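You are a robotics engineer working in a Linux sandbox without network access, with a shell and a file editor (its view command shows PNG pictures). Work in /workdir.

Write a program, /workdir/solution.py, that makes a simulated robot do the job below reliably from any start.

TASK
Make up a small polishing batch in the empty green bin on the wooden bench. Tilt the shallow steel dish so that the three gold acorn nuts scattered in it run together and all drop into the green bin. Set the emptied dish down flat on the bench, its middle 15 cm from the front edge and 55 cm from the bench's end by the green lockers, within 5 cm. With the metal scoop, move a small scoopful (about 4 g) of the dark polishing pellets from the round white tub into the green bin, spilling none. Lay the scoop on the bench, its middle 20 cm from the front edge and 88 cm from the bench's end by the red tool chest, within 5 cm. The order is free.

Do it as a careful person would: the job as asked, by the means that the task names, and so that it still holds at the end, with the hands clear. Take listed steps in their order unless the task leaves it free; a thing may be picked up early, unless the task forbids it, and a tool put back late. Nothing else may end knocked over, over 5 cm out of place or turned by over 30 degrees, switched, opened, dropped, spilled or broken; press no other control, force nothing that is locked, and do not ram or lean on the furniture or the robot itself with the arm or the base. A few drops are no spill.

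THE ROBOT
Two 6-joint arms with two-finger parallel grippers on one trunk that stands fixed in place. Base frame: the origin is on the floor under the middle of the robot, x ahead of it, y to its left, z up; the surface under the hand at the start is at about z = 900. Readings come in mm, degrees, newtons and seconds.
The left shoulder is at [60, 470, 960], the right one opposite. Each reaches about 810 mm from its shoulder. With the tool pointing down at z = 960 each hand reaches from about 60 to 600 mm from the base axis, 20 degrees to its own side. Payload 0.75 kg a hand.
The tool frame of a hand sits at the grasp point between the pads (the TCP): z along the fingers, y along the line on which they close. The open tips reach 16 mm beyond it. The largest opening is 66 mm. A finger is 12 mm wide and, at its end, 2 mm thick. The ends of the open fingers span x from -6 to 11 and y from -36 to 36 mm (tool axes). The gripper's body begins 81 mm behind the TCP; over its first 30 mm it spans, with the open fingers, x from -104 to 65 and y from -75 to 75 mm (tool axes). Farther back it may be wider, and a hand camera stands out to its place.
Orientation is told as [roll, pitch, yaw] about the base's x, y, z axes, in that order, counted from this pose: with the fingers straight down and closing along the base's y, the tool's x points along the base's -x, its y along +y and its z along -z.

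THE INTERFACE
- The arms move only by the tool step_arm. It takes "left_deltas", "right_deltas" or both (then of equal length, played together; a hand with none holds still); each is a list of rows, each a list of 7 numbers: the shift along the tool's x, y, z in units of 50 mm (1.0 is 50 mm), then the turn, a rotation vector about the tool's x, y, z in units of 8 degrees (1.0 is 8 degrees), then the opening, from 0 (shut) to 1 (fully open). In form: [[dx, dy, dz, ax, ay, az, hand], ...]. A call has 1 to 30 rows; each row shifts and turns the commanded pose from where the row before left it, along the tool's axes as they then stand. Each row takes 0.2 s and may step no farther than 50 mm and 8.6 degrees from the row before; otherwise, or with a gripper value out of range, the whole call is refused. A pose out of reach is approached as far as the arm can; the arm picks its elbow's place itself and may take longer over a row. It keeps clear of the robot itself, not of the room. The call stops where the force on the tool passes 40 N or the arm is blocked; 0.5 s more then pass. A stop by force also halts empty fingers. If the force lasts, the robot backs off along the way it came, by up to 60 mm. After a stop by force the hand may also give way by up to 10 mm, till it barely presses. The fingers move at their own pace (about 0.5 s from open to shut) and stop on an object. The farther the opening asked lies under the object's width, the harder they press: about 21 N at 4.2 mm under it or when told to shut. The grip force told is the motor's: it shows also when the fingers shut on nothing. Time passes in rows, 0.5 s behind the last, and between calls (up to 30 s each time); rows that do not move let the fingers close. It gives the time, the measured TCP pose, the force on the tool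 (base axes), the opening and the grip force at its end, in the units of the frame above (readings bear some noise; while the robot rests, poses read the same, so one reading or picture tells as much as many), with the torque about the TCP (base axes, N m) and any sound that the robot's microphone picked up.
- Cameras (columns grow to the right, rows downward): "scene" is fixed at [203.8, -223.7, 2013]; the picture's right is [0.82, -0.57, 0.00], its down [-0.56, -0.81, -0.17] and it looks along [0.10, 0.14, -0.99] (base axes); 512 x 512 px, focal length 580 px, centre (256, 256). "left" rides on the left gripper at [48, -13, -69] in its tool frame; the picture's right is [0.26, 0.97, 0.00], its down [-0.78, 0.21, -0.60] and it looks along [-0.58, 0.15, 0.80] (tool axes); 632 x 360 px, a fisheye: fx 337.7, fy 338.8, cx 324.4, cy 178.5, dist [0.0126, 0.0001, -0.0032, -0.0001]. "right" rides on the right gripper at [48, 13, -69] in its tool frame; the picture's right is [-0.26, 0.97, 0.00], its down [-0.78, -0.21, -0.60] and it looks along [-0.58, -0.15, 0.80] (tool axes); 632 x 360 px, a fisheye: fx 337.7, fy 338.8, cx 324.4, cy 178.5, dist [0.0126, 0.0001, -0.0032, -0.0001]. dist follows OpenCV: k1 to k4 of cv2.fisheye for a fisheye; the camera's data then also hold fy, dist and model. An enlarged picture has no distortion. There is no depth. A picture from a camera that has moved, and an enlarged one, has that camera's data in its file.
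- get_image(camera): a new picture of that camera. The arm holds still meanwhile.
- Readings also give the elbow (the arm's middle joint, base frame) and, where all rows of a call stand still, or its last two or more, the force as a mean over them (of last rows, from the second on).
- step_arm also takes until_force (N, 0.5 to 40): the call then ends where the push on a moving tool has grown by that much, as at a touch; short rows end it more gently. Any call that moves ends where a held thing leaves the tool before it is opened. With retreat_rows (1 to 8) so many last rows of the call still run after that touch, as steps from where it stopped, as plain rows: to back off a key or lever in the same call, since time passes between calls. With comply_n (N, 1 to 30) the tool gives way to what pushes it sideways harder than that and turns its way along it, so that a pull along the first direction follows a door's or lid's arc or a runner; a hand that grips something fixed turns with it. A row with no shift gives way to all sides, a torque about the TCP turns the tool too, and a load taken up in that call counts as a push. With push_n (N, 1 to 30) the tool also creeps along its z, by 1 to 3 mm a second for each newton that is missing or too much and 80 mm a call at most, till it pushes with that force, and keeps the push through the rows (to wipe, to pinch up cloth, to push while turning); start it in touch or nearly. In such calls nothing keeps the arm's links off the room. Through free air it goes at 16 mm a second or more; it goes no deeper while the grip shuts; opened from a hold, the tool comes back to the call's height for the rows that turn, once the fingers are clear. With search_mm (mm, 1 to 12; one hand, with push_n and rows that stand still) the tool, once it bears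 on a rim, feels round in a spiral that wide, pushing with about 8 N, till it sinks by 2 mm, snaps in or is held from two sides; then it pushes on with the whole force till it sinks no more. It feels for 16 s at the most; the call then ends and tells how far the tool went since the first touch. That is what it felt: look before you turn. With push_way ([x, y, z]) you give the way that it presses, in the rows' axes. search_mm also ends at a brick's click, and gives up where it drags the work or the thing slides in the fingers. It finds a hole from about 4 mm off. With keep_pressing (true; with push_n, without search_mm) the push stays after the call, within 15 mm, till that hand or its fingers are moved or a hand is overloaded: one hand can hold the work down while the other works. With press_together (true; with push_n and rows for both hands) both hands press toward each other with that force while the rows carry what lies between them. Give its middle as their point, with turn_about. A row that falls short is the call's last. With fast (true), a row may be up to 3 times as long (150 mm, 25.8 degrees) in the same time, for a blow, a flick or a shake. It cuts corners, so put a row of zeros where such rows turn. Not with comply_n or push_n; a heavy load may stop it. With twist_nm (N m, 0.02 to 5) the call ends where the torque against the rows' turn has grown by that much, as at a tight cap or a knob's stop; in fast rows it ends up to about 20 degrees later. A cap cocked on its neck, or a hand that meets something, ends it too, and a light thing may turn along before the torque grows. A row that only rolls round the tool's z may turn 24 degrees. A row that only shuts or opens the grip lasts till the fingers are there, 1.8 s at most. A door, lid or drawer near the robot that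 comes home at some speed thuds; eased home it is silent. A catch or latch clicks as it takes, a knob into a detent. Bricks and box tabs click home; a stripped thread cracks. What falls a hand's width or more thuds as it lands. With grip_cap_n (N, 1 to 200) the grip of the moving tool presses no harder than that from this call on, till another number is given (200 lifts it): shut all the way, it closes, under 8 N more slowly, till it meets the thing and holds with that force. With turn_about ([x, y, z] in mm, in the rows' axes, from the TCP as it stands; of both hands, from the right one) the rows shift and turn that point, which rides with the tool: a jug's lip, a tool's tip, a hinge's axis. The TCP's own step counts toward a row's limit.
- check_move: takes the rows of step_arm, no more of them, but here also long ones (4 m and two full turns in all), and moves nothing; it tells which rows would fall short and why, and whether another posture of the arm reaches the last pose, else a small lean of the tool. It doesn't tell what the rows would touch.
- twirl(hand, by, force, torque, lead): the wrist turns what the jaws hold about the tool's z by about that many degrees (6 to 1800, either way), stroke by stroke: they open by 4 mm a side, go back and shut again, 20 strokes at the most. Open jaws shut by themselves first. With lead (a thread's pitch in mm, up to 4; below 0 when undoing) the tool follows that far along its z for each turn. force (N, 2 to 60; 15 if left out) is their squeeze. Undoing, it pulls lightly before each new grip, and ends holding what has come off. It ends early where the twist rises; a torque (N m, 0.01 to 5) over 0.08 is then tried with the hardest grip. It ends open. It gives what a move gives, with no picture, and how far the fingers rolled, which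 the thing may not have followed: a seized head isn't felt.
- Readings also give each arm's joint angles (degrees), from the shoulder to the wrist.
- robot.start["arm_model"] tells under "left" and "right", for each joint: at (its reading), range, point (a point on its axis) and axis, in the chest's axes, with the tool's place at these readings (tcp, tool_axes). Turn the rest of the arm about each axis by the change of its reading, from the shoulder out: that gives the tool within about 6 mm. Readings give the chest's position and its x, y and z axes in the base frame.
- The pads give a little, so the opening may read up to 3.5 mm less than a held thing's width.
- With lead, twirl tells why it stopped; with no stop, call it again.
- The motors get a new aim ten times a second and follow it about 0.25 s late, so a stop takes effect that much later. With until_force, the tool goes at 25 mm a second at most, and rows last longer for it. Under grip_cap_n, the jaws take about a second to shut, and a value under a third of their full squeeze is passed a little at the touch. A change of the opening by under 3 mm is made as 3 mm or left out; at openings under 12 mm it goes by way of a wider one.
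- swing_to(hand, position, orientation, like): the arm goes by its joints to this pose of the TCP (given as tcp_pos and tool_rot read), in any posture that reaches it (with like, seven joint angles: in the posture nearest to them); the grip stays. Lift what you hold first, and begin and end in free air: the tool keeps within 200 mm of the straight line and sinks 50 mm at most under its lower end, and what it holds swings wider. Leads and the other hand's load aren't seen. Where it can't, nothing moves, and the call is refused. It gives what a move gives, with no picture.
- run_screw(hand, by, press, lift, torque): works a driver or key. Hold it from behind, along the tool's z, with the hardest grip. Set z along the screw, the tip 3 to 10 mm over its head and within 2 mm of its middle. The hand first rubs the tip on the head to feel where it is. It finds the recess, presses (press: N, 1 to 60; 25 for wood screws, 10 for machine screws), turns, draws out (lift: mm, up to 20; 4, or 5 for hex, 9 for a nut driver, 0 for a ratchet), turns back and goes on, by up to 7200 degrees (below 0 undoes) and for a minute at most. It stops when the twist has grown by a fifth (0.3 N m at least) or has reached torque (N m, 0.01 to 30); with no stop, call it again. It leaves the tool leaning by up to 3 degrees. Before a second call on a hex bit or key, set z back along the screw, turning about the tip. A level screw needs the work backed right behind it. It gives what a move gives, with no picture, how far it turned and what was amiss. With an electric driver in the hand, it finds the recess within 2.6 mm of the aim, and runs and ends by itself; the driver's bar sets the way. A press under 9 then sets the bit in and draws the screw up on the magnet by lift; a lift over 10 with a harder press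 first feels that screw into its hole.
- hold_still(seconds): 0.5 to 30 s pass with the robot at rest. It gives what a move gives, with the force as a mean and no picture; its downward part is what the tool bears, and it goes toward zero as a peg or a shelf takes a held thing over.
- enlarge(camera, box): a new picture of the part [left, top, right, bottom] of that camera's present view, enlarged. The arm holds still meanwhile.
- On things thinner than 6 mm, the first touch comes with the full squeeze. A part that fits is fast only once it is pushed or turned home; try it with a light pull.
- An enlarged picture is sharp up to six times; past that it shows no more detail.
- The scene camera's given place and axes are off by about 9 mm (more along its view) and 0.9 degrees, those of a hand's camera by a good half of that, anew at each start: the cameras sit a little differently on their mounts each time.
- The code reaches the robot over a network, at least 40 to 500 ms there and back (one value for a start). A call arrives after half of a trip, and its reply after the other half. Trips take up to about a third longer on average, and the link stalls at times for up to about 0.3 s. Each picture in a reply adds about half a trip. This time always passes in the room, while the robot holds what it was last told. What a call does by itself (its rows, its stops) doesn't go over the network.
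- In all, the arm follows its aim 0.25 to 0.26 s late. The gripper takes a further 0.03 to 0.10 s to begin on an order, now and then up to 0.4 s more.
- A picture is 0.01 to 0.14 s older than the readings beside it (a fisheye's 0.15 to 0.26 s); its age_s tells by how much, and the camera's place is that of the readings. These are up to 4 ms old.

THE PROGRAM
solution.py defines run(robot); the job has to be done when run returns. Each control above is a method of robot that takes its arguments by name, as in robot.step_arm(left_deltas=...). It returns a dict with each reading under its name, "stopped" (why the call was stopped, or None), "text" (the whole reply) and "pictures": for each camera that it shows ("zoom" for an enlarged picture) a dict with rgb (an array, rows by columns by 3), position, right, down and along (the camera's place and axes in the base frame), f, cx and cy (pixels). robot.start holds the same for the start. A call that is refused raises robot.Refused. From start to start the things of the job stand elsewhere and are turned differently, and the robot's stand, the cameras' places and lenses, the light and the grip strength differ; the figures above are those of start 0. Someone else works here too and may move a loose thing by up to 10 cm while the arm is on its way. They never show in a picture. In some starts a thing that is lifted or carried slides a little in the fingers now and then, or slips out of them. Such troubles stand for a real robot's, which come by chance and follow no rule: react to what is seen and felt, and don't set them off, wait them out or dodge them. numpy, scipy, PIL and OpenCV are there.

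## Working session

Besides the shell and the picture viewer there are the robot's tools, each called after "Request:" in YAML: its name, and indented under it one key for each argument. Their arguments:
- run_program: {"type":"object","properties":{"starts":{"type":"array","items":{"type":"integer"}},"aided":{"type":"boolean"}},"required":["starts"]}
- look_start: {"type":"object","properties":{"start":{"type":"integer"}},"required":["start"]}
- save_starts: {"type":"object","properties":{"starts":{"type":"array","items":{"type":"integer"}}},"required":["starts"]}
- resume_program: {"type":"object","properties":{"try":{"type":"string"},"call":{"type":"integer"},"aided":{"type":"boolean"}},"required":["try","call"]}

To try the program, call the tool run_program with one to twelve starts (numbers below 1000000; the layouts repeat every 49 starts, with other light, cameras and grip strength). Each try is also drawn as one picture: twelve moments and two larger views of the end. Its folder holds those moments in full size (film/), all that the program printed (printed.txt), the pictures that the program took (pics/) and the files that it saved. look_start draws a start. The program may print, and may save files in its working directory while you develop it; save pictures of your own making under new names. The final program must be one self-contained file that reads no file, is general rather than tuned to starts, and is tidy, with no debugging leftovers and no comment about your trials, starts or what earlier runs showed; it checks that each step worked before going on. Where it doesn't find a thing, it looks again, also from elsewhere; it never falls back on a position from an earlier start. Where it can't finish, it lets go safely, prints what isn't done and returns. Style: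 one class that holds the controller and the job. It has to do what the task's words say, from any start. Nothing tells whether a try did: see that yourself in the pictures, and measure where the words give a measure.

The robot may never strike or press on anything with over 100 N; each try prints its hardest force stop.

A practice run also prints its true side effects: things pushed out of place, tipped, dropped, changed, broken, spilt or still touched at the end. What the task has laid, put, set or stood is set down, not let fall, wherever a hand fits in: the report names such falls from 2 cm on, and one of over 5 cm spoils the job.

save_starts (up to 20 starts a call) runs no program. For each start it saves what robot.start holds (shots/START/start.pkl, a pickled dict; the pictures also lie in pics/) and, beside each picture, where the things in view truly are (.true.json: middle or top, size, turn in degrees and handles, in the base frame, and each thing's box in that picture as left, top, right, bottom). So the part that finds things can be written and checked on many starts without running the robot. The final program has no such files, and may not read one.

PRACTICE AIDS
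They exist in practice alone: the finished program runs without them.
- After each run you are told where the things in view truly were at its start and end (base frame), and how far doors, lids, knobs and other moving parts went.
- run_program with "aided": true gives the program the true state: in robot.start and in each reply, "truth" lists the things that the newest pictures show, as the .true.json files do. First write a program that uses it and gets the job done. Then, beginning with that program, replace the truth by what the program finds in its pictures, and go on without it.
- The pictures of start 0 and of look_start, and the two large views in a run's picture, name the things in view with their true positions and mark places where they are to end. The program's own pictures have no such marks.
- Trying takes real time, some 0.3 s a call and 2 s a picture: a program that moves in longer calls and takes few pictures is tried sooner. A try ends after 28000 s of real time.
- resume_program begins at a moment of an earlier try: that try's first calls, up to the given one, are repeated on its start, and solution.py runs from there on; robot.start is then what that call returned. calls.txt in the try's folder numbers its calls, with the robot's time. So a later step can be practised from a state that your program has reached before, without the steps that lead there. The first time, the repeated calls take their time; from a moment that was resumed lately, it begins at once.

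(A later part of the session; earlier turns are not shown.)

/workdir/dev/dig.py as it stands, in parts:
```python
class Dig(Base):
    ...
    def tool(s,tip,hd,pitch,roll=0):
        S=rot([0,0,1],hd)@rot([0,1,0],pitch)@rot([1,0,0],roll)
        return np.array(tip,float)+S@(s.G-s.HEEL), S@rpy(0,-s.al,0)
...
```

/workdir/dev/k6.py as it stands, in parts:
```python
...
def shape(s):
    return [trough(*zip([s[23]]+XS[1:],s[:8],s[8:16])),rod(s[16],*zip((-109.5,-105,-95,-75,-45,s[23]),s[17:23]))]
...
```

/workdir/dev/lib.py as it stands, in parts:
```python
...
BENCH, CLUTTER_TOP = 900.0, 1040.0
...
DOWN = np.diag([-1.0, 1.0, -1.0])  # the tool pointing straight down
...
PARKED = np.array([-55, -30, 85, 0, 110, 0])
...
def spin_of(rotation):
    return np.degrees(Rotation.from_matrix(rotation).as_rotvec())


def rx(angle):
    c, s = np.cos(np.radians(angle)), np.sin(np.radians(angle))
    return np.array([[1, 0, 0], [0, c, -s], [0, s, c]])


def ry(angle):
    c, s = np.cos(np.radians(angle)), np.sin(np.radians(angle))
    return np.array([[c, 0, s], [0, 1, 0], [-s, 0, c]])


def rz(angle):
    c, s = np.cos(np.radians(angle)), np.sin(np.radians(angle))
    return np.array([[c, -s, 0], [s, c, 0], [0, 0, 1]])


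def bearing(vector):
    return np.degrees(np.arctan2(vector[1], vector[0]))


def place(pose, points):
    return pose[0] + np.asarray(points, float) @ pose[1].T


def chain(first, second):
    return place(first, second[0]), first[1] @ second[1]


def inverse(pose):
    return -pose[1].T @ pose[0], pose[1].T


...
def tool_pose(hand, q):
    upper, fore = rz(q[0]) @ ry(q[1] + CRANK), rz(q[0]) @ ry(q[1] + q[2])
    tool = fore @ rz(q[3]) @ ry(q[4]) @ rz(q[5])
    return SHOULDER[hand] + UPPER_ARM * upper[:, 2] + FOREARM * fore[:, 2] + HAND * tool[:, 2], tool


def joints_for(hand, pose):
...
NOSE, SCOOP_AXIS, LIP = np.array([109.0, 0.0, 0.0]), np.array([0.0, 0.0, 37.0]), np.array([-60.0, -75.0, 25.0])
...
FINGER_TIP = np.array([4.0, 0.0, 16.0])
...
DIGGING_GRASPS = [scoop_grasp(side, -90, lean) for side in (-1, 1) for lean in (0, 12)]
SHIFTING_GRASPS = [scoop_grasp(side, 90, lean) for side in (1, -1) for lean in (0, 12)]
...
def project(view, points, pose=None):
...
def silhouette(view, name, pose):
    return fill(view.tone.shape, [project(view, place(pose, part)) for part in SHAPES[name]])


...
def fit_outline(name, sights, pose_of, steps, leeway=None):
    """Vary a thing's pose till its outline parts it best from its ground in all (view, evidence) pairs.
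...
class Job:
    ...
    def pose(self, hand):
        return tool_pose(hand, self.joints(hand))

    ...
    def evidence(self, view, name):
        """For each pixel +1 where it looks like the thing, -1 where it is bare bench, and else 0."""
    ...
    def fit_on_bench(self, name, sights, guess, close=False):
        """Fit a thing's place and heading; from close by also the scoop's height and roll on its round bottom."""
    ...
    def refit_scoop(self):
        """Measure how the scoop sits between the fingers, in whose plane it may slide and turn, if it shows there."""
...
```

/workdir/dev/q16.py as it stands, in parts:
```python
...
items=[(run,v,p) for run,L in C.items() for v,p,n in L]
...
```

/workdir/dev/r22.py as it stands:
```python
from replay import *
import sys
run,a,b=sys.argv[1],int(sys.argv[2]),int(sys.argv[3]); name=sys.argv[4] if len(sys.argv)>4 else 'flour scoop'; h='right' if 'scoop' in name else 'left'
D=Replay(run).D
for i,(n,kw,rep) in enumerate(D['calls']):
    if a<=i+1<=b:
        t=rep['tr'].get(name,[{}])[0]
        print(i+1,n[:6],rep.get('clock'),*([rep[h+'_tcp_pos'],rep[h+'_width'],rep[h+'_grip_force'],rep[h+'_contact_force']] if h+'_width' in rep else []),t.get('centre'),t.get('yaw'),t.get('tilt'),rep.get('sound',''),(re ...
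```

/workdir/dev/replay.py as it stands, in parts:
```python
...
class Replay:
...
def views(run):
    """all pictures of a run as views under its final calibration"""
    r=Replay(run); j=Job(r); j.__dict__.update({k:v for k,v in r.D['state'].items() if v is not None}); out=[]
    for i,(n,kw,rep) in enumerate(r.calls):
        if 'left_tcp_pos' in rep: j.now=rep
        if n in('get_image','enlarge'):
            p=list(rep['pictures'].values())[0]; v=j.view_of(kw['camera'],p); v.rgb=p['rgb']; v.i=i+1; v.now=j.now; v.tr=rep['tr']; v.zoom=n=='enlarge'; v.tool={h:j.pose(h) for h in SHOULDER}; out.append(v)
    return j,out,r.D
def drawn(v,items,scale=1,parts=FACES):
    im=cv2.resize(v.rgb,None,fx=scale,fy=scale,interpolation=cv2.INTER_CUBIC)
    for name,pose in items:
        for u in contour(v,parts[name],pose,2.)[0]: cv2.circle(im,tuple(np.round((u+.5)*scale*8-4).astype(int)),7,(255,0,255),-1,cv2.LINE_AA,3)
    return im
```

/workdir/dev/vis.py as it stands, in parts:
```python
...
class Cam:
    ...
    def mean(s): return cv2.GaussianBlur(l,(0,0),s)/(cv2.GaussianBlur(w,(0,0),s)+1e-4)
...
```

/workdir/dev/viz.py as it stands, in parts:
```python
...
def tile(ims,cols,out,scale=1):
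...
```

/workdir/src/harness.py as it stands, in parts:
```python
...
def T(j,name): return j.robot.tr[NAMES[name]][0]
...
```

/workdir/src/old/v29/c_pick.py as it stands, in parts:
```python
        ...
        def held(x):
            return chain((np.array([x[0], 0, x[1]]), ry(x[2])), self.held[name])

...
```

View /workdir/dev/m.png

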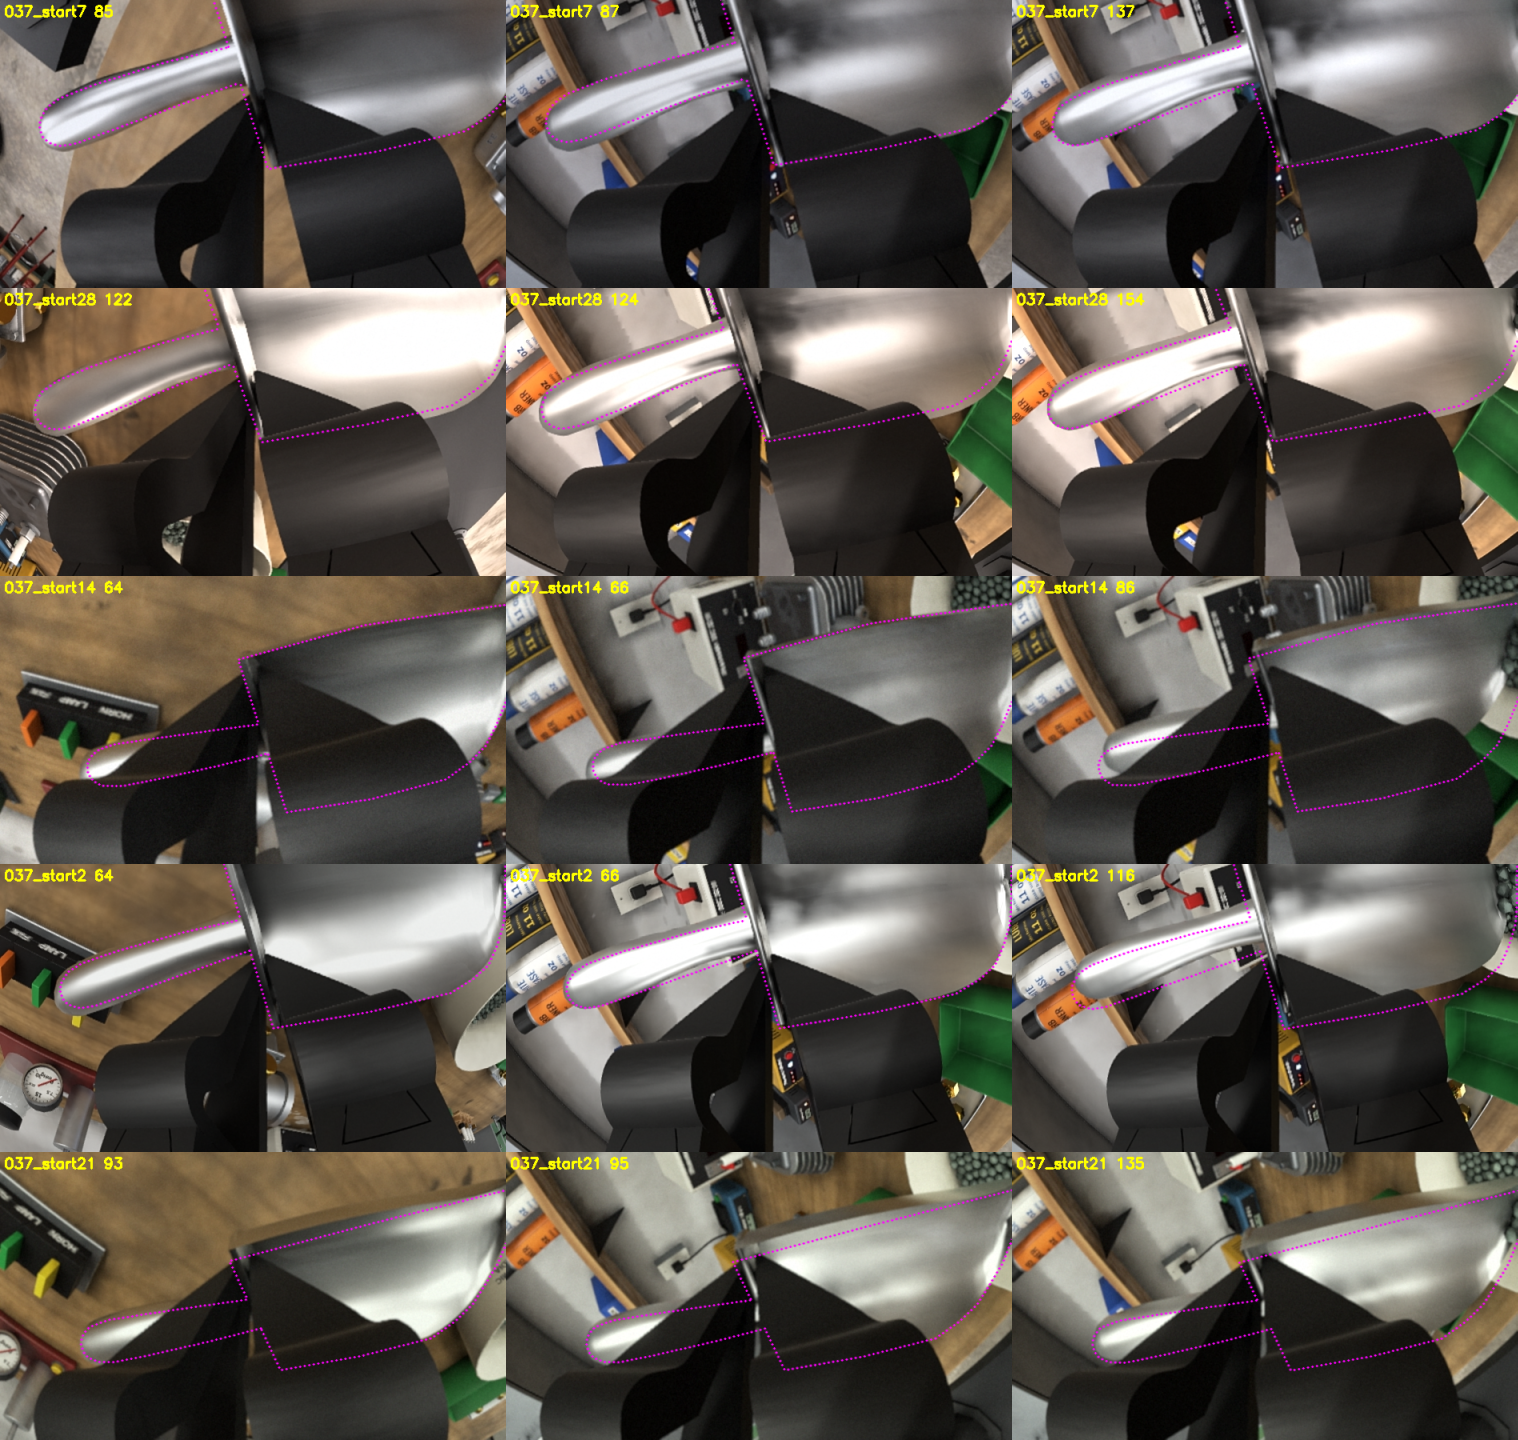

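```bash
cd /workdir/dev; cat > u5.py <<'E'
# refit at lifted pictures, chained from the grip picture, against truth
from replay import *
import sys,glob,os
rows=[]
for pat in sys.argv[1:]:
  for run in sorted(os.path.basename(p) for p in glob.glob('/workdir/runs/'+pat)):
    if not os.path.exists('/workdir/runs/%s/log.pkl'%run): continue
    j,vs,D=views(run); held=None; last=-1
    for v in vs:
        if v.camera!='right' or v.zoom: continue
        if not(1<v.now['right_width']<6 and v.now['right_grip_force']>5): held=None; continue
        t=v.tr.get('flour scoop'); tool=v.tool['right']
        if not t: continue
        e=place(inverse(tool),t[0]['centre'])
        j.now=v.now; j.things={}; j.look=lambda c:v
        if held is None or any(c[2].get('right_width',0)>10 for c in D['calls'][last:v.i]):
            gs=DIGGING_GRASPS+SHIFTING_GRASPS
            yaw=t[0]['yaw']+180
            g=min(gs,key=lambda g:np.linalg.norm(place(inverse(g),[0,0,21])-e)+np.linalg.norm(spin_of((rz(yaw)@g[1]).T@tool[1]))/3)
            j.held={'scoop':inverse(g)}; ok=j.refit_scoop(); held=j.held['scoop']; e0=e; last=v.i; continue
        last=v.i
        if chain(tool,held)[1][2,2]<0.8: continue
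        j.held={'scoop':held}; ok=j.refit_scoop(); new=j.held['scoop']
        tip=place(inverse(new),FINGER_TIP)-place(inverse(held),FINGER_TIP)
        end=np.linalg.norm(project(v,place(chain(tool,new),[-100,0,25]))-project(v,place(chain(tool,held),[-100,0,25])))
        rows.append((run,v.i,int(tool[0][2]),ok,int((e-e0)[2]),int((e-e0)[0]),tip.round(0),int(spin_of(held[1].T@new[1])[0]),int(end),int(e0[0]>0)))
for r in sorted(rows,key=lambda r:(r[2]>1000,r[4])): print(*r)
E
python3 u5.py '030*' '033*' '035*' '036*' '037*'
```

```text
030_start33 102 980 True 0 3 [-0. -1.  1.] -4 7 1
030_start33 149 982 True 0 0 [0. 0. 7.] 3 12 1
030_start33 195 983 True 0 0 [0. 0. 7.] 5 13 1
030_start33 241 981 True 0 0 [0. 2. 4.] -7 16 1
030_start33 287 984 True 0 0 [0. 3. 8.] 0 18 1
030_start34 79 981 True 0 9 [ 0. -1. -1.] -3 3 1
030_start39 106 977 True 0 4 [ 0. -1.  0.] 1 2 1
030_start39 153 986 True 0 -4 [ 0. -2. -1.] 6 6 1
030_start48 157 978 True 0 1 [ 0. -3. -2.] 1 8 1
030_start6 180 978 True 0 -1 [-0.  5.  8.] -7 13 0
030_start6 311 979 True 0 -1 [-0.  1.  2.] -4 7 1
033_start10 85 983 True 0 -4 [ 0. -1. -2.] 0 6 1
033_start12 94 973 True 0 0 [ 0. -1. -1.] -1 3 1
033_start18 95 980 True 0 -1 [-0.  0.  2.] -1 6 1
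033_start3 121 983 True 0 7 [-0. -3. -3.] 2 8 1
033_start48 122 976 True 0 -4 [-0.  0. -4.] -7 4 1
033_start6 131 975 True 0 1 [ 0. -0.  4.] -4 13 1
036_start15 198 979 True 0 1 [0. 0. 3.] -6 11 1
036_start45 176 981 True 0 5 [-0.  2. -5.] -21 6 1
030_start21 149 977 True 1 0 [-0. -2. -1.] -3 6 1
030_start6 80 975 True 1 0 [-0.  0.  4.] -2 12 1
033_start18 183 976 True 1 0 [0. 2. 1.] -4 6 1
033_start5 100 979 True 1 2 [-0. -2.  1.] -1 7 1
035_start11 90 981 True 1 -1 [ 0. -3. -2.] 1 6 1
036_start15 119 981 True 1 1 [ 0. -4. -3.] 6 12 1
030_start2 107 980 True 2 -1 [ 0. -2. -2.] 0 4 0
037_start7 146 980 True 2 -5 [-0. -2. -1.] 5 6 1
030_start48 111 977 True 4 1 [-0. -2. -0.] 15 8 0
037_start28 164 983 True 4 0 [ 0. -3. -1.] 4 7 1
035_start13 113 981 True 7 2 [0. 2. 4.] -11 15 1
036_start14 123 986 True 7 17 [-0. -3.  2.] 26 27 0
037_start21 144 977 True 7 1 [0. 0. 6.] 10 19 0
037_start14 95 984 True 8 13 [-0. -1.  3.] 0 7 0
030_start21 101 979 True 9 -5 [ 0. -0.  4.] -1 9 1
035_start8 113 981 True 9 1 [ 0. -4.  4.] -6 22 1
037_start48 87 979 True 9 0 [ 0. -8. -2.] -8 23 1
037_start8 97 982 True 9 0 [-0. -2.  2.] -8 15 1
036_start27 108 973 True 10 -4 [0. 1. 6.] -7 20 1
033_start1 103 977 True 12 0 [ 0. -2.  9.] -1 22 1
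037_start2 126 979 True 12 -1 [ 0. -4.  6.] 1 17 1
037_start7 221 983 True 12 5 [ 0. -1. 11.] -12 33 1
033_start28 129 981 True 14 -2 [-0. -2.  7.] 2 15 1
036_start8 84 980 True 16 0 [ 0. -1. 11.] 0 25 1
033_start2 103 977 True 17 -3 [-0. -5. 14.] -18 39 1
035_start1 156 979 True 18 -1 [ 0. -3.  8.] -35 40 1
033_start7 130 985 True 21 -8 [-0. -3. 18.] -13 38 1
033_start8 130 979 True 21 -4 [-0. -2. 18.] -2 41 1
037_start1 96 977 True 21 0 [ 0. -6. 14.] -28 50 1
030_start16 79 977 True 24 -16 [-0. -5. 19.] -41 56 1
036_start1 101 976 True 24 2 [ 0. -7. 17.] 4 39 1
036_start7 147 985 True 24 -15 [ 0. -5. 19.] -23 44 1
035_start28 178 985 True 25 -4 [ 0. -1. 15.] -12 40 1
035_start7 181 984 True 27 -10 [ 0. -5. 23.] -15 49 1
030_start6 228 1006 True -5 3 [0. 5. 8.] -12 28 1
030_start6 127 1031 True -2 2 [ 0. -0.  2.] -2 7 1
030_start6 131 1030 True -2 2 [-0.  1.  2.] -5 10 1
035_start11 64 1037 True 0 0 [ 0. -1. -1.] -1 2 1
035_start13 65 1031 True 0 0 [ 0. -1.  1.] 2 0 1
035_start28 65 1038 True 0 0 [-0.  2.  6.] -2 13 1
035_start7 90 1030 True 0 0 [-0. -0. -0.] 0 1 1
035_start8 64 1034 True 0 0 [-0.  1.  1.] -4 5 1
037_start1 64 1035 True 0 0 [-0. -1. -1.] 0 2 1
037_start14 64 1030 True 0 0 [0. 1. 5.] 12 19 0
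037_start2 64 1031 True 0 0 [0. 0. 0.] 1 1 1
037_start21 93 1034 True 0 0 [-0. -1. -2.] 1 2 0
037_start28 122 1030 True 0 0 [-0. -4.  0.] 16 12 1
037_start48 65 1034 True 0 0 [ 0. -2. -1.] 0 4 1
037_start7 85 1028 True 0 0 [ 0. -0.  1.] -1 2 1
037_start8 64 1035 True 0 0 [0. 0. 1.] -3 4 1
035_start1 64 1034 True 2 0 [0. 1. 3.] -12 13 1
037_start7 179 1030 True 2 0 [0. 2. 7.] -6 18 1
```

```bash
cd /workdir/dev; cat > u6.py <<'E'
from replay import *
import sys,glob,os
for pat in sys.argv[1:]:
  for run in sorted(os.path.basename(p) for p in glob.glob('/workdir/runs/'+pat)):
    if not os.path.exists('/workdir/runs/%s/log.pkl'%run): continue
    D=Replay(run).D; z=D['state']['zero']['left']; out=[]; seq=[]
    def flush(end):
        if len(seq)>1:
            out.append('<[%d] '%seq[0][2]+' '.join('%d,%d/%d'%(*(e-seq[0][0])[[0,2]],t) for e,t,_ in seq[1:])+' %s>'%end)
        seq.clear()
    for i,(n,kw,rep) in enumerate(D['calls']):
        if n!='step_arm': continue
        t=rep['tr'].get('parts dish')
        if not(1<rep['left_width']<8 and rep['left_grip_force']>5):
            flush('DROP' if 'left the tool' in (rep.get('stopped') or '') or rep['left_width']<1 else ''); continue
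        if not t: continue
        r,p,y=rep['left_tool_rot']; pose=tool_pose('left',joints_for('left',(np.array(rep['left_tcp_pos']),rz(y)@ry(p)@rx(r)@DOWN))+z)
        seq.append((place(inverse(pose),t[0]['centre']),t[0]['tilt'],i+1))
    if out: print(run,' '.join(out))
E
python3 u6.py '029*' '03*'
```

```text
029_start16 <[157] 0,1/2 > <[183] 2,3/3 4,4/3 5,4/2 6,0/89 5,0/119 6,3/4 4,3/4 3,3/4 4,3/4 3,2/2 >
029_start24 <[200] 0,0/2 0,1/2 0,0/2 2,0/92 2,0/122 12,1/2 13,0/2 12,0/2 11,0/3 11,0/0 >
029_start33 <[518] 0,1/2 0,1/1 0,0/1 -5,-1/90 -5,0/120 0,0/1 0,0/1 0,0/1 0,0/1 0,0/1 >
029_start6 <[214] 0,1/0 0,0/1 3,0/1 3,0/0 0,1/0 0,2/1 1,1/1 0,2/0 >
029_start7 <[173] 0,0/3 1,0/2 1,0/2 -1,-4/91 -3,-4/121 0,-1/1 3,4/1 2,3/1 2,3/2 3,3/0 >
030_start16 <[110] 1,1/3 0,1/2 1,1/1 7,4/93 7,2/124 6,5/6 5,4/7 5,5/7 4,4/7 4,4/0 >
030_start2 <[175] 0,1/2 1,1/2 5,2/6 1,0/95 0,0/125 9,7/14 10,12/21 10,12/22 6,2/7 3,0/0 >
030_start21 <[180] 0,1/2 DROP> <[207] 0,2/2 0,2/2 0,1/2 0,1/90 0,2/119 0,0/1 0,0/1 0,0/1 0,1/1 0,0/0 >
030_start33 <[318] 0,1/2 0,1/1 1,0/1 -2,-2/90 -3,-1/120 0,0/0 0,0/1 0,0/1 0,0/1 0,0/1 >
030_start34 <[110] 1,1/2 0,1/2 -2,3/2 7,7/90 9,4/120 -3,2/0 0,2/1 0,1/2 0,1/1 0,1/0 >
030_start39 <[184] 0,1/2 0,0/2 1,2/2 3,0/91 2,-2/121 0,1/1 1,-1/1 0,-1/1 0,0/1 0,-1/0 >
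030_start48 <[188] 0,0/2 4,6/2 3,7/2 8,7/90 9,6/120 5,2/2 6,4/2 6,4/1 6,3/1 6,4/0 >
030_start6 <[259] 0,0/2 0,0/1 0,0/1 0,-2/90 0,-2/121 0,-1/0 0,0/0 0,0/1 0,0/1 0,0/1 >
033_start1 <[133] 1,0/2 2,0/2 2,0/1 2,-3/91 1,-3/121 2,0/1 7,8/3 16,21/10 10,12/0 10,11/0 >
033_start10 <[115] 0,0/1 0,0/1 0,0/1 0,0/89 -1,0/119 0,0/1 0,1/0 0,0/1 0,1/1 0,0/1 >
033_start12 <[124] 0,1/3 1,0/2 2,0/2 2,-1/91 2,-2/121 2,0/1 0,0/1 0,1/2 0,1/1 0,0/0 >
033_start18 <[213] 1,0/2 DROP> <[242] 1,0/2 1,0/1 0,0/2 3,0/90 4,0/120 0,-1/0 0,0/1 0,0/0 0,0/1 0,0/0 >
033_start2 <[133] 1,1/3 1,1/2 3,0/2 -1,-6/91 -3,-4/121 3,-1/0 3,4/0 3,4/2 3,5/1 3,4/0 >
033_start28 <[296] 1,1/2 DROP> <[324] 0,0/2 DROP> <[352] 0,0/3 0,0/1 1,0/2 12,1/90 13,0/120 2,-2/1 6,4/3 6,4/4 6,3/3 7,3/0 >
033_start3 <[151] 0,0/1 0,1/1 -2,3/1 -2,1/90 -3,0/120 -3,1/0 0,1/1 0,1/1 0,0/0 0,0/0 >
033_start48 <[152] 0,0/1 0,0/1 0,1/1 5,3/89 8,0/119 14,-1/2 14,0/1 14,0/3 14,-1/1 14,-1/0 >
033_start5 <[130] 0,0/2 0,0/1 -1,1/1 5,3/90 6,1/121 -1,0/1 0,0/1 0,0/1 0,0/1 0,0/1 >
033_start6 <[161] 0,0/2 0,0/1 1,0/1 2,-2/90 2,-2/120 1,-1/1 0,0/1 0,0/0 0,0/1 0,0/0 >
033_start7 <[161] 1,0/3 3,2/3 2,2/3 2,-1/89 1,-1/119 8,3/12 11,8/13 12,7/13 8,6/4 7,6/0 >
033_start8 <[161] 0,0/2 0,1/1 2,0/1 1,0/90 3,-4/118 8,0/0 7,0/0 7,0/1 9,3/4 9,1/0 >
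036_start1 <[131] 1,0/2 DROP> <[158] 0,1/3 4,4/3 4,4/3 5,0/92 4,0/122 12,3/7 11,3/7 10,4/8 10,2/6 10,0/0 >
036_start14 <[153] 0,0/2 4,5/1 2,7/1 12,11/91 15,9/121 3,5/1 6,3/2 7,3/2 8,6/3 9,5/0 >
036_start15 <[228] 0,0/2 0,0/1 0,0/1 0,-2/90 -2,-2/120 0,0/1 0,0/1 0,0/2 0,0/1 0,0/1 >
036_start27 <[139] 0,1/2 0,1/2 2,0/1 -1,-3/90 -2,-2/120 5,0/1 3,2/1 3,2/1 2,2/1 2,2/0 >
036_start28 <[107] 1,1/3 1,2/2 1,1/3 11,4/90 14,2/120 2,2/1 2,3/1 8,9/4 7,8/3 7,8/0 >
036_start45 <[207] 0,1/3 0,2/2 -2,3/1 0,1/91 -1,0/120 -2,1/0 0,0/0 1,0/1 1,0/1 0,-1/0 >
036_start7 <[178] 1,0/2 0,0/1 0,0/0 0,-1/91 0,-2/121 0,0/0 0,1/0 0,0/1 0,1/1 0,0/0 >
036_start8 <[114] 1,0/2 0,1/1 1,0/1 1,-1/90 2,-1/120 7,-3/1 5,-2/1 4,-2/1 4,-2/1 5,-2/1 >
```

```bash
cd /workdir/dev; awk '{printf "%s ",$1":"substr($4,1,3)} END{print ""}' ../runs/036_start45/calls.txt | cut -c1-900; python3 r22.py 036_start45 72 110 | cut -c1-150; cat /tmp/sub.py
```

```text
1:ste 2:get 3:enl 4:enl 5:enl 6:enl 7:ste 8:get 9:get 10:ste 11:ste 12:get 13:get 14:ste 15:get 16:get 17:ste 18:get 19:get 20:ste 21:get 22:get 23:ste 24:get 25:get 26:ste 27:get 28:ste 29:get 30:get 31:ste 32:get 33:enl 34:get 35:enl 36:get 37:enl 38:get 39:enl 40:enl 41:ste 42:get 43:get 44:enl 45:enl 46:ste 47:ste 48:get 49:get 50:enl 51:enl 52:ste 53:get 54:get 55:enl 56:enl 57:ste 58:get 59:get 60:enl 61:ste 62:get 63:enl 64:ste 65:enl 66:ste 67:enl 68:enl 69:get 70:enl 71:ste 72:get 73:enl 74:get 75:enl 76:ste 77:ste 78:get 79:enl 80:get 81:ste 82:get 83:enl 84:get 85:ste 86:get 87:enl 88:ste 89:ste 90:ste 91:ste 92:get 93:get 94:ste 95:ste 96:ste 97:get 98:ste 99:get 100:get 101:get 102:enl 103:ste 104:ste 105:ste 106:ste 107:ste 108:enl 109:ste 110:enl 111:ste 112:enl 113:enl 114:get 115:enl 116:ste 117:get 118:enl 119:get 120:enl 121:ste 122:ste 123:get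 124:enl 125:get 126:ste 
72 get_im None [330.0, -471.0, 921.0] 58.0 0  
73 enlarg None [330.0, -471.0, 921.0] 58.0 0  
74 get_im None [330.0, -471.0, 921.0] 58.0 0  
75 enlarg None [330.0, -471.0, 921.0] 58.0 0  
76 step_a 140.8 [344.8, -323.1, 1136.1] 65.9 0.1 [6.7, 10.9, 6.0] [330.0, -471.0, 921.0] 58.0 0  
77 step_a 141.9 [344.4, -320.5, 1138.7] 65.9 0.0 [6.5, 11.3, 6.5] [330.0, -471.0, 921.0] 58.0 0  
78 get_im None [330.0, -471.0, 921.0] 58.0 0  
79 enlarg None [330.0, -471.0, 921.0] 58.0 0  
80 get_im None [330.0, -471.0, 921.0] 58.0 0  
81 step_a 150.1 [377.6, -346.8, 1181.3] 65.9 0.1 [-9.0, -8.4, -9.9] [330.0, -471.0, 921.0] 58.0 0  
82 get_im None [330.0, -471.0, 921.0] 58.0 0  
83 enlarg None [330.0, -471.0, 921.0] 58.0 0  
84 get_im None [330.0, -471.0, 921.0] 58.0 0  
85 step_a 157.6 [322.4, -258.5, 1091.0] 65.9 0.1 [0.2, 0.2, 6.6] [330.0, -471.0, 921.0] 58.0 0  
86 get_im None [330.0, -471.0, 921.0] 58.0 0  
87 enlarg None [330.0, -471.0, 921.0] 58.0 0  
88 step_a 160.4 [321.6, -258.7, 1113.0] 65.9 0.0 [-6.1, -11.4, -10.2] [330.0, -471.0, 921.0] 58.0 0  
89 step_a 165.5 [172.9, -633.9, 1226.1] 65.9 0.0 [3.5, -1.0, -4.8] [330.0, -471.0, 921.0] 58.0 0  
90 step_a 172.3 [171.6, -633.8, 1227.7] 65.9 0.0 [2.6, -3.1, -0.9] [330.0, -471.0, 921.0] 58.0 0  
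91 step_a 178.2 [171.3, -633.6, 1228.3] 65.9 0.0 [3.4, -2.4, 0.3] [330.0, -471.0, 921.0] 58.0 0  
92 get_im None [330.0, -471.0, 921.0] 58.0 0  
93 get_im None [330.0, -471.0, 921.0] 58.0 0  
94 step_a 180.8 [171.3, -633.4, 1228.7] 23.4 0.1 [0.5, -1.1, -5.9] [330.0, -471.0, 921.0] 58.0 0  
95 step_a 187.1 [334.0, -468.2, 1102.4] 23.4 0.0 [1.9, -1.7, 7.2] [330.0, -471.0, 921.0] 58.0 0  
96 step_a 189.1 [333.7, -460.3, 1019.0] 23.4 0.0 [1.3, -0.6, 4.2] [330.0, -471.0, 921.0] 58.0 0  
97 get_im None [330.0, -471.0, 921.0] 58.0 0  
98 step_a 192.0 [313.9, -439.7, 971.9] 23.4 0.1 [12.8, 1.5, 2.5] [330.0, -471.0, 921.0] 58.0 0  
99 get_im None [330.0, -471.0, 921.0] 58.0 0  
100 get_im None [330.0, -471.0, 921.0] 58.0 0  
101 get_im None [330.0, -471.0, 921.0] 58.0 0  
102 enlarg None [330.0, -471.0, 921.0] 58.0 0  
103 step_a 195.7 [313.5, -439.2, 971.7] 23.4 0.1 [10.7, 1.3, 1.4] [330.0, -471.0, 921.0] 58.0 0  
104 step_a 198.1 [311.3, -437.0, 1042.3] 23.4 0.0 [3.2, -0.3, -8.5] [330.0, -471.0, 921.0] 58.0 0  
105 step_a 200.0 [311.3, -437.2, 1110.9] 23.4 0.1 [-9.8, -0.6, -9.6] [330.0, -471.0, 921.0] 58.0 0  
106 step_a 206.9 [244.8, -593.4, 1191.6] 23.4 0.1 [3.2, -1.2, -8.8] [330.0, -471.0, 921.0] 58.0 0  
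107 step_a 212.7 [171.9, -632.4, 1231.7] 23.4 0.0 [1.4, -3.3, -4.5] [330.0, -471.0, 921.0] 58.0 0  
108 enlarg None [330.0, -471.0, 921.0] 58.0 0  
109 step_a 219.3 [171.3, -631.9, 1232.8] 23.4 0.1 [2.3, -2.7, -0.8] [330.0, -471.0, 921.0] 58.0 0  
110 enlarg None [330.0, -471.0, 921.0] 58.0 0  
def sub(f,a,b):
    s=open(f).read(); assert s.count(a)==1,(f,a,s.count(a)); open(f,'w').write(s.replace(a,b))
def cut(f,a,b,new):
    s=open(f).read(); assert s.count(a)==1,(f,a,s.count(a)); i=s.index(a); k=s.index(b,i) if b else len(s); open(f,'w').write(s[:i]+new+s[k:])
```

```bash
cd /workdir/dev; cat > u7.py <<'E'
from replay import *
import sys,os
run=sys.argv[1]; j,vs,D=views(run); by={v.i:v for v in vs}; ims=[]
name=sys.argv[2]; j.things={k:v for k,v in j.things.items() if k==name}; j.held={}
N={'tub':'tub of tumbling media','bin':'finished bin','dish':'parts dish','scoop':'flour scoop'}
for i in map(int,sys.argv[3:]):
    v=by[i]; t=v.tr.get(N[name]); ev=j.evidence(v,name); items=[]
    if t:
        t=t[0]; g=(np.array([*t['centre'][:2],900.]),rz(t['yaw']+180)); pose,c,d=j.fit_on_bench(name,[(v,ev)],g); items=[(name,pose)]; print(i,pose[0]-g[0],round(c,2),round(d,2))
    ims+= [drawn(v,items),np.uint8(np.clip(ev*100+128,0,255))]
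if os.path.exists('m.png'): os.remove('m.png')
tile(ims,4,'m.png',0.7)
E
python3 u7.py 036_start45 scoop 39 40 73 87 99 100
```

```text
39 [-4.2 -0.7  0. ] 0.7 0.27
40 [2.9 4.  0. ] 0.0 0.0
73 [ -0.4 -10.4   0. ] 0.65 0.3
87 [24.3 -2.3  0. ] 0.4 0.0
99 [ 0.3 -8.5  0. ] 0.56 0.0
100 [ 10.7 -19.    0. ] 0.79 0.09
```

View /workdir/dev/m.png

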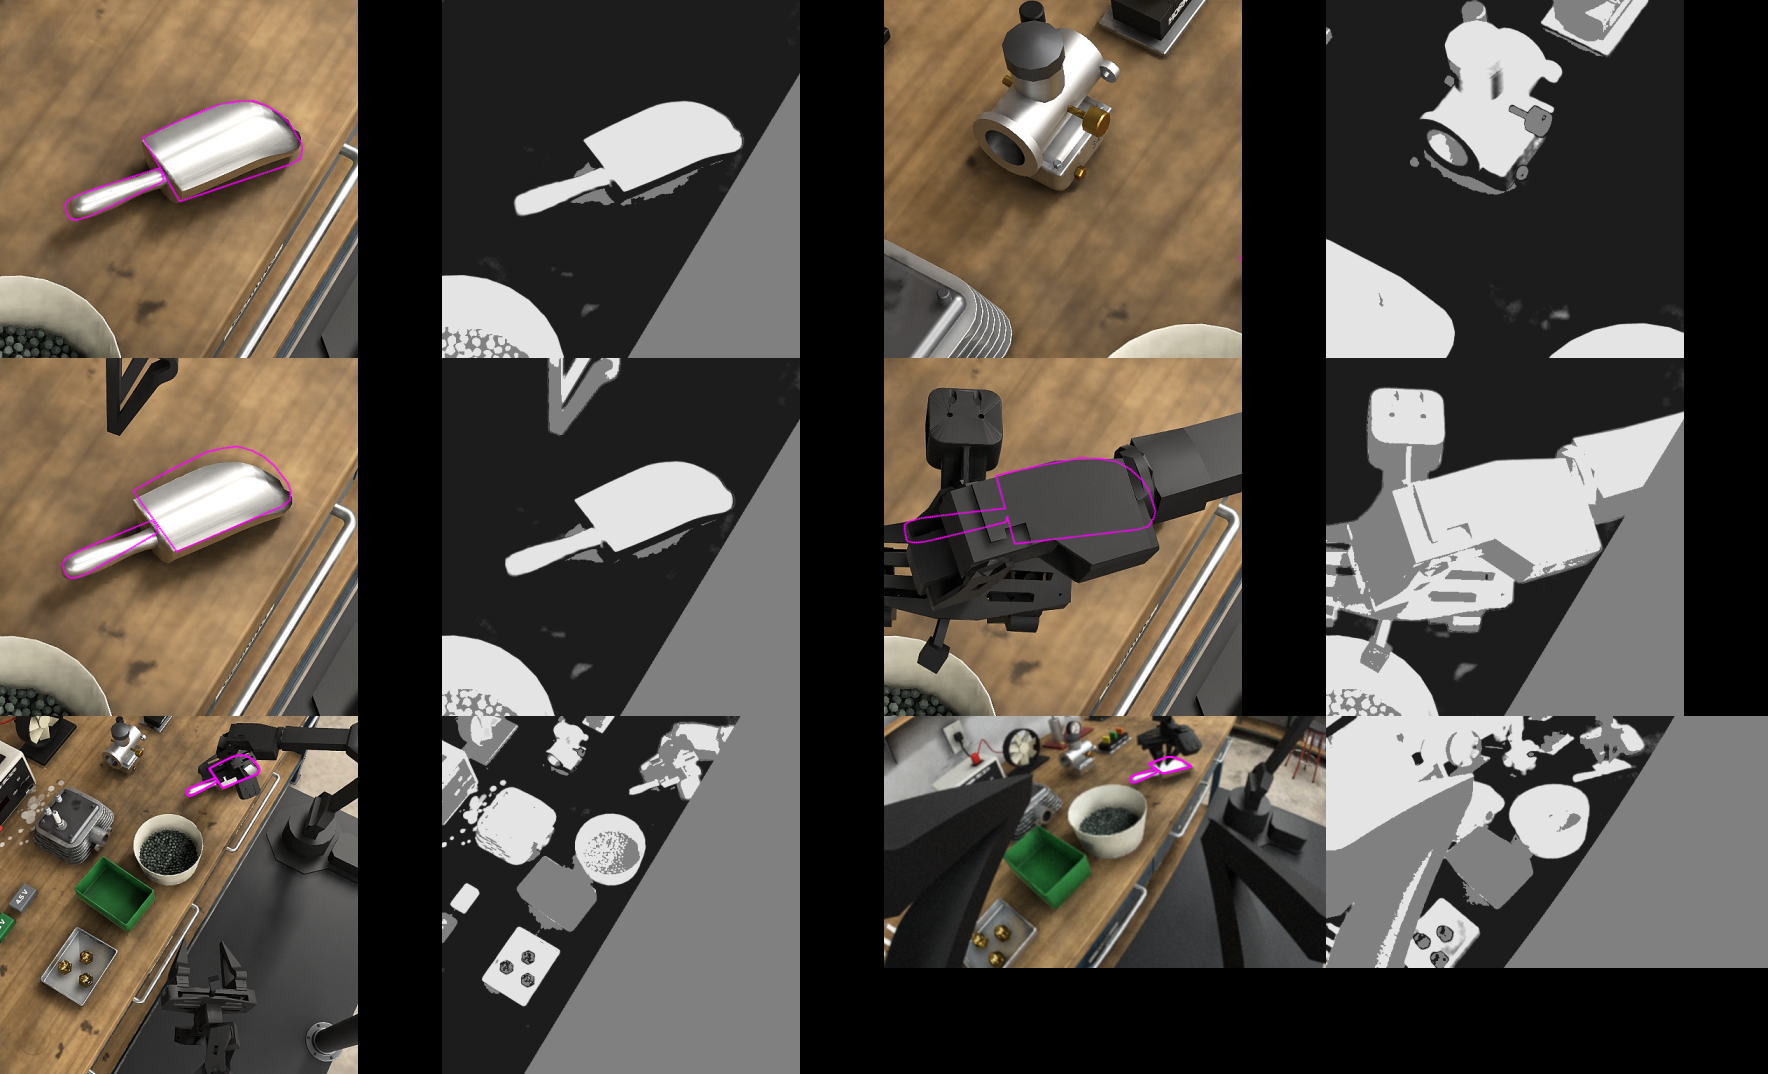

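```bash
cd /workdir/dev; cat > u8.py <<'E'
from replay import *
import sys,os
run=sys.argv[1]; j,vs,D=views(run); by={v.i:v for v in vs}; ims=[]; j.held={}
a,b=by[int(sys.argv[2])],by[int(sys.argv[3])]; t=a.tr['flour scoop'][0]; g=(np.array([*t['centre'][:2],900.]),rz(t['yaw']+180)); j.things={'scoop':g}
u=project(a,g[0]).astype(int); sl=np.s_[max(u[1]-50,0):u[1]+40,u[0]-70:u[0]+70]
body=(silhouette(a,'scoop',g)>0)&(j.evidence(a,'scoop')>.5); bare=j.evidence(b,'scoop')<-.5
print(body.sum(),(body&bare).sum(),a.now['left_tcp_pos'],b.now['left_tcp_pos'],a.now['left_tool_rot'],b.now['left_tool_rot'])
c=b.rgb.copy(); c[body&bare]=255,0,0
if os.path.exists('m.png'): os.remove('m.png')
tile([cv2.resize(x[sl],None,fx=4,fy=4,interpolation=cv2.INTER_NEAREST) for x in (a.rgb,b.rgb,c)],3,'m.png')
E
python3 u8.py 036_start45 93 100
```

```text
904 156 [127.0, 64.9, 1249.1] [125.4, 63.9, 1246.3] [-62.1, 66.0, 65.2] [-62.2, 65.5, 64.8]
```

View /workdir/dev/m.png

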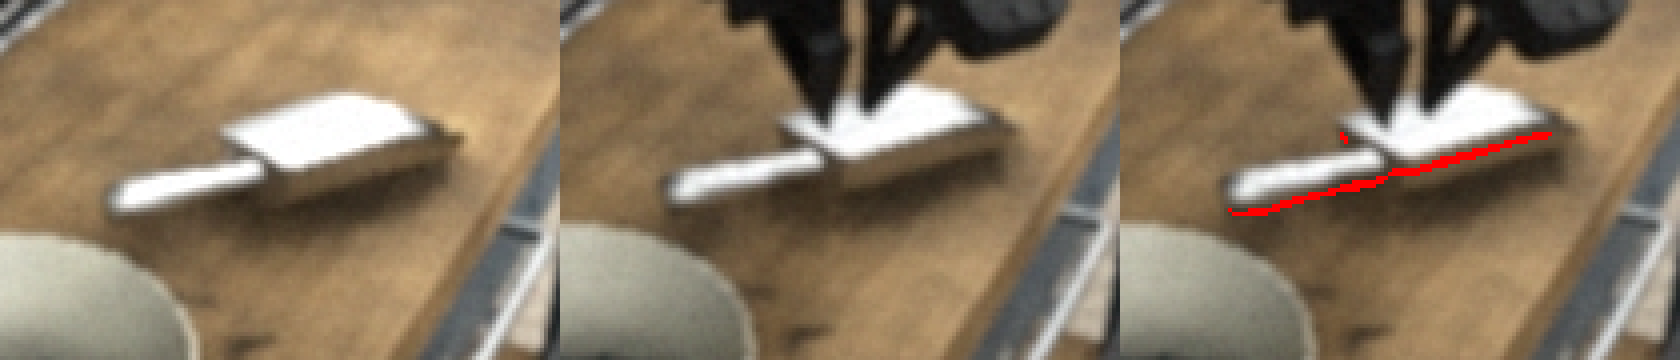

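```bash
cd /workdir/dev; python3 - <<'E'
from replay import *
D=Replay('036_start45').D
for i in range(88,104):
    n,kw,rep=D['calls'][i]
    if n=='step_arm': print(i+1,rep['left_tcp_pos'],rep['left_tool_rot'],rep['left_contact_force'],rep['stopped'])
E
cat > u9.py <<'E'
# scene zoom fits of the lying scoop: 3 dof against with roll
from replay import *
import sys,glob,os
def fit(j,v,ev,g,roll):
    def pose_of(x):
        dx,dy,turn,r=np.pad(x,(0,4-len(x))); R=rz(bearing(g[1][:,0])+turn)@rx(r)
        return np.append(g[0][:2]+[dx,dy],BENCH)+SCOOP_AXIS-R@SCOOP_AXIS,R
    n=4 if roll else 3
    return fit_outline('scoop',[(v,np.minimum(ev,1))],pose_of,[6,6,5,15][:n],np.array([200,200,200,roll or 1])[:n])
R=[]; rng=np.random.default_rng(0)
for pat in sys.argv[1:]:
  for run in sorted(os.path.basename(p) for p in glob.glob('/workdir/runs/'+pat)):
    if not os.path.exists('/workdir/runs/%s/log.pkl'%run): continue
    j,vs,D=views(run); j.held={}; seen=[]
    for v in vs:
        t=v.tr.get('flour scoop')
        if v.camera!='scene' or not v.zoom or not t or v.i<30: continue
        t=t[0]; c=np.array(t['centre'])
        if np.linalg.norm(project(v,c)-np.array(v.tone.shape[1::-1])/2)>45 or c[2]>925 or any(np.linalg.norm(c-s)<5 for s in seen): continue
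        if np.abs(joints_for('right',v.tool['right'])-PARKED).max()>12: continue
        seen.append(c); g=(np.array([*c[:2],900.]),rz(t['yaw']+180)); j.things={}
        if 'tub of tumbling media' in v.tr: j.things['tub']=(np.array([*v.tr['tub of tumbling media'][0]['centre'][:2],900.]),np.eye(3))
        ev=j.evidence(v,'scoop'); g0=(g[0]+rng.normal(0,3,3)*[1,1,0],g[1]); row=[]
        for roll in (0,20,10):
            p,cf,d=fit(j,v,ev,g0,roll); e=(place(p,[0,0,21])-c)@g[1]
            row+=[e[0],e[1],(bearing(p[1][:,0])-t['yaw'])%360-180,cf,d]
        R.append(row)
        if row[4]>.12 or row[9]>.12 or row[3]<.65: print(run,v.i,np.round(row,2).tolist())
R=np.array(R); np.set_printoptions(precision=2); print(len(R)); print(R.mean(0)); print(R.std(0)); print(R.min(0)); print(R.max(0))
E
python3 u9.py '029*' '03*'
```

```text
89 [157.2, 624.6, 1222.0] [-0.2, -10.8, 57.7] [2.0, 1.3, 1.0] None
90 [383.1, 428.0, 1220.6] [42.7, 26.0, -87.6] [-0.1, 1.2, 7.6] None
91 [127.0, 64.9, 1249.1] [-62.1, 66.0, 65.2] [0.3, 0.1, 6.3] None
94 [126.3, 64.4, 1248.5] [-62.2, 65.8, 65.0] [-0.5, 0.3, 4.2] None
95 [125.7, 64.1, 1246.7] [-62.2, 65.6, 64.9] [0.6, 1.9, 2.1] None
96 [125.6, 64.0, 1246.4] [-62.2, 65.6, 64.9] [0.0, 2.2, 2.0] None
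98 [125.4, 63.9, 1246.3] [-62.2, 65.5, 64.8] [-0.2, 2.1, 1.7] None
103 [125.3, 63.7, 1245.9] [-62.2, 65.4, 64.8] [0.7, 2.8, 1.0] None
104 [125.3, 63.4, 1245.6] [-62.2, 65.4, 64.8] [0.6, 3.2, 1.0] None
029_start16 216 [4.64, -6.4, -2.2, 0.72, 0.21, 6.66, -5.02, -0.56, 0.84, 0.01, 6.7, -5.0, -0.58, 0.84, 0.01]
029_start6 91 [3.44, -4.14, 0.96, 0.77, 0.15, 4.22, -5.22, -0.34, 0.75, 0.0, 4.18, -5.22, -0.35, 0.75, 0.0]
029_start6 143 [3.72, -4.48, 1.84, 0.79, 0.16, 3.53, -4.27, 2.35, 0.77, 0.05, 3.67, -4.27, 2.26, 0.77, 0.07]
030_start2 120 [5.77, -4.27, 1.49, 0.76, 0.19, 5.81, -4.16, 1.81, 0.76, 0.14, 5.82, -4.16, 1.81, 0.76, 0.14]
030_start39 72 [-6.64, 0.95, 1.28, 0.8, 0.12, -6.27, 0.08, -0.04, 0.92, 0.0, -6.3, 0.08, -0.03, 0.93, 0.0]
030_start6 193 [2.71, -3.09, 1.7, 0.78, 0.13, 2.87, -2.54, 2.7, 0.75, 0.04, 3.19, -4.24, 0.26, 0.75, 0.0]
031_start39 72 [-5.07, 2.46, 1.11, 0.77, 0.19, -4.72, 1.42, -0.25, 0.93, 0.0, -4.76, 1.47, -0.31, 0.93, 0.0]
033_start2 160 [6.58, -2.78, 2.18, 0.77, 0.2, 6.78, -4.38, 0.49, 0.83, 0.0, 6.83, -4.36, 0.52, 0.83, 0.0]
033_start7 190 [-4.31, -2.04, -1.29, 0.75, 0.23, -2.54, -0.18, 0.42, 0.86, 0.01, -2.55, -0.19, 0.45, 0.86, 0.01]
036_start1 195 [-1.23, -1.56, 1.03, 0.8, 0.18, -1.15, -2.35, -0.12, 0.83, 0.0, -1.14, -2.38, -0.11, 0.83, 0.0]
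036_start14 39 [4.07, -0.42, 8.33, 0.48, 0.26, 4.48, -0.53, 8.55, 0.5, 0.25, 4.46, -0.49, 8.51, 0.49, 0.26]
036_start27 176 [-2.01, -2.52, -1.21, 0.78, 0.14, -1.43, -1.34, -0.07, 0.87, 0.0, -1.42, -1.33, -0.09, 0.87, 0.0]
036_start45 39 [2.93, -3.19, -3.5, 0.7, 0.27, 4.78, -0.18, -0.75, 0.89, 0.01, 4.81, -0.14, -0.66, 0.89, 0.01]
036_start45 245 [2.32, -5.64, 1.73, 0.76, 0.16, 3.07, -7.15, 0.07, 0.86, 0.03, 3.08, -7.16, 0.05, 0.86, 0.03]
036_start7 217 [-4.0, -1.9, -1.32, 0.75, 0.24, -2.04, 0.05, 0.38, 0.86, 0.0, -1.97, 0.08, 0.42, 0.86, 0.01]
037_start7 66 [2.77, -4.46, 1.8, 0.77, 0.15, 2.37, -5.34, 0.58, 0.93, 0.01, 2.41, -5.32, 0.56, 0.93, 0.01]
037_start7 159 [-3.52, -1.14, -1.04, 0.75, 0.22, -3.47, -1.21, -1.16, 0.75, 0.23, -3.51, -1.21, -1.13, 0.75, 0.22]
121
[ 0.91 -2.7   0.07  0.84  0.04  0.61 -2.95  0.17  0.87  0.01  0.62 -2.97  0.15  0.87  0.01]
[4.29 3.6  1.23 0.07 0.06 4.21 3.47 0.97 0.07 0.03 4.2  3.48 0.94 0.07 0.03]
[-11.92 -10.    -3.5    0.48   0.   -12.41 -10.9   -1.54   0.5    0.   -12.44 -10.88  -1.52   0.49   0.  ]
[ 9.28 11.64  8.33  0.97  0.27  8.42 11.69  8.55  0.99  0.25  8.03 11.68  8.51  0.99  0.26]
```

```bash
cd /workdir/dev; cat ../runs/036_start14/printed.txt; awk '{printf "%s ",$1":"substr($4,1,3)} END{print ""}' ../runs/036_start14/calls.txt | cut -c200-700; python3 r22.py 036_start14 36 70 | cut -c1-150 | grep -v step; python3 u7.py 036_start14 scoop 39 40
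```

```text
pel 0; Interrupted: the scoop has been moved
#63 pel 0; p14 a131; p7 a149; p8 a322; tip bin; #129 pel 10; dish nuts 3; #171 restore [496.   2.] [456. -33.] [486.0, 12.0, 930.0] 87.0; dish nuts 0; bin nuts 3; 
t 31:ste 32:get 33:enl 34:get 35:enl 36:get 37:enl 38:get 39:enl 40:get 41:enl 42:ste 43:enl 44:ste 45:enl 46:enl 47:ste 48:get 49:get 50:ste 51:ste 52:ste 53:get 54:ste 55:get 56:get 57:enl 58:get 59:enl 60:ste 61:ste 62:ste 63:ste 64:enl 65:ste 66:enl 67:ste 68:enl 69:enl 70:ste 71:get 72:get 73:ste 74:ste 75:ste 76:get 77:ste 78:get 79:get 80:ste 81:ste 82:ste 83:ste 84:get 85:ste 86:ste 87:ste 88:ste 89:get 90:get 91:ste 92:ste 93:ste 94:ste 95:ste 96:enl 97:ste 98:get 99:get 100:ste 101:ste 
36 get_im None [544.0, -456.0, 921.0] -55.0 0  
37 enlarg None [544.0, -456.0, 921.0] -55.0 0  
38 get_im None [544.0, -456.0, 921.0] -55.0 0  
39 enlarg None [544.0, -456.0, 921.0] -55.0 0  
40 get_im None [544.0, -456.0, 921.0] -55.0 0  
41 enlarg None [544.0, -456.0, 921.0] -55.0 0  
43 enlarg None [544.0, -456.0, 921.0] -55.0 0  
45 enlarg None [544.0, -456.0, 921.0] -55.0 0  
46 enlarg None [544.0, -456.0, 921.0] -55.0 0  
48 get_im None [544.0, -456.0, 921.0] -55.0 0  
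49 get_im None [544.0, -456.0, 921.0] -55.0 0  
53 get_im None [544.0, -456.0, 921.0] -55.0 0  
55 get_im None [552.0, -408.0, 920.0] -52.0 3  
56 get_im None [553.0, -407.0, 921.0] -52.0 2  
57 enlarg None [553.0, -407.0, 921.0] -52.0 1  
58 get_im None [553.0, -407.0, 921.0] -52.0 0  
59 enlarg None [553.0, -407.0, 921.0] -52.0 0  
64 enlarg None [553.0, -407.0, 921.0] -52.0 0  
66 enlarg None [553.0, -407.0, 921.0] -52.0 0  
68 enlarg None [553.0, -407.0, 921.0] -52.0 0  
69 enlarg None [553.0, -407.0, 921.0] -52.0 0  
39 [-11.4  -3.9   0. ] 0.84 0.01
40 [-12.4  -6.5   0. ] 0.78 0.0
```

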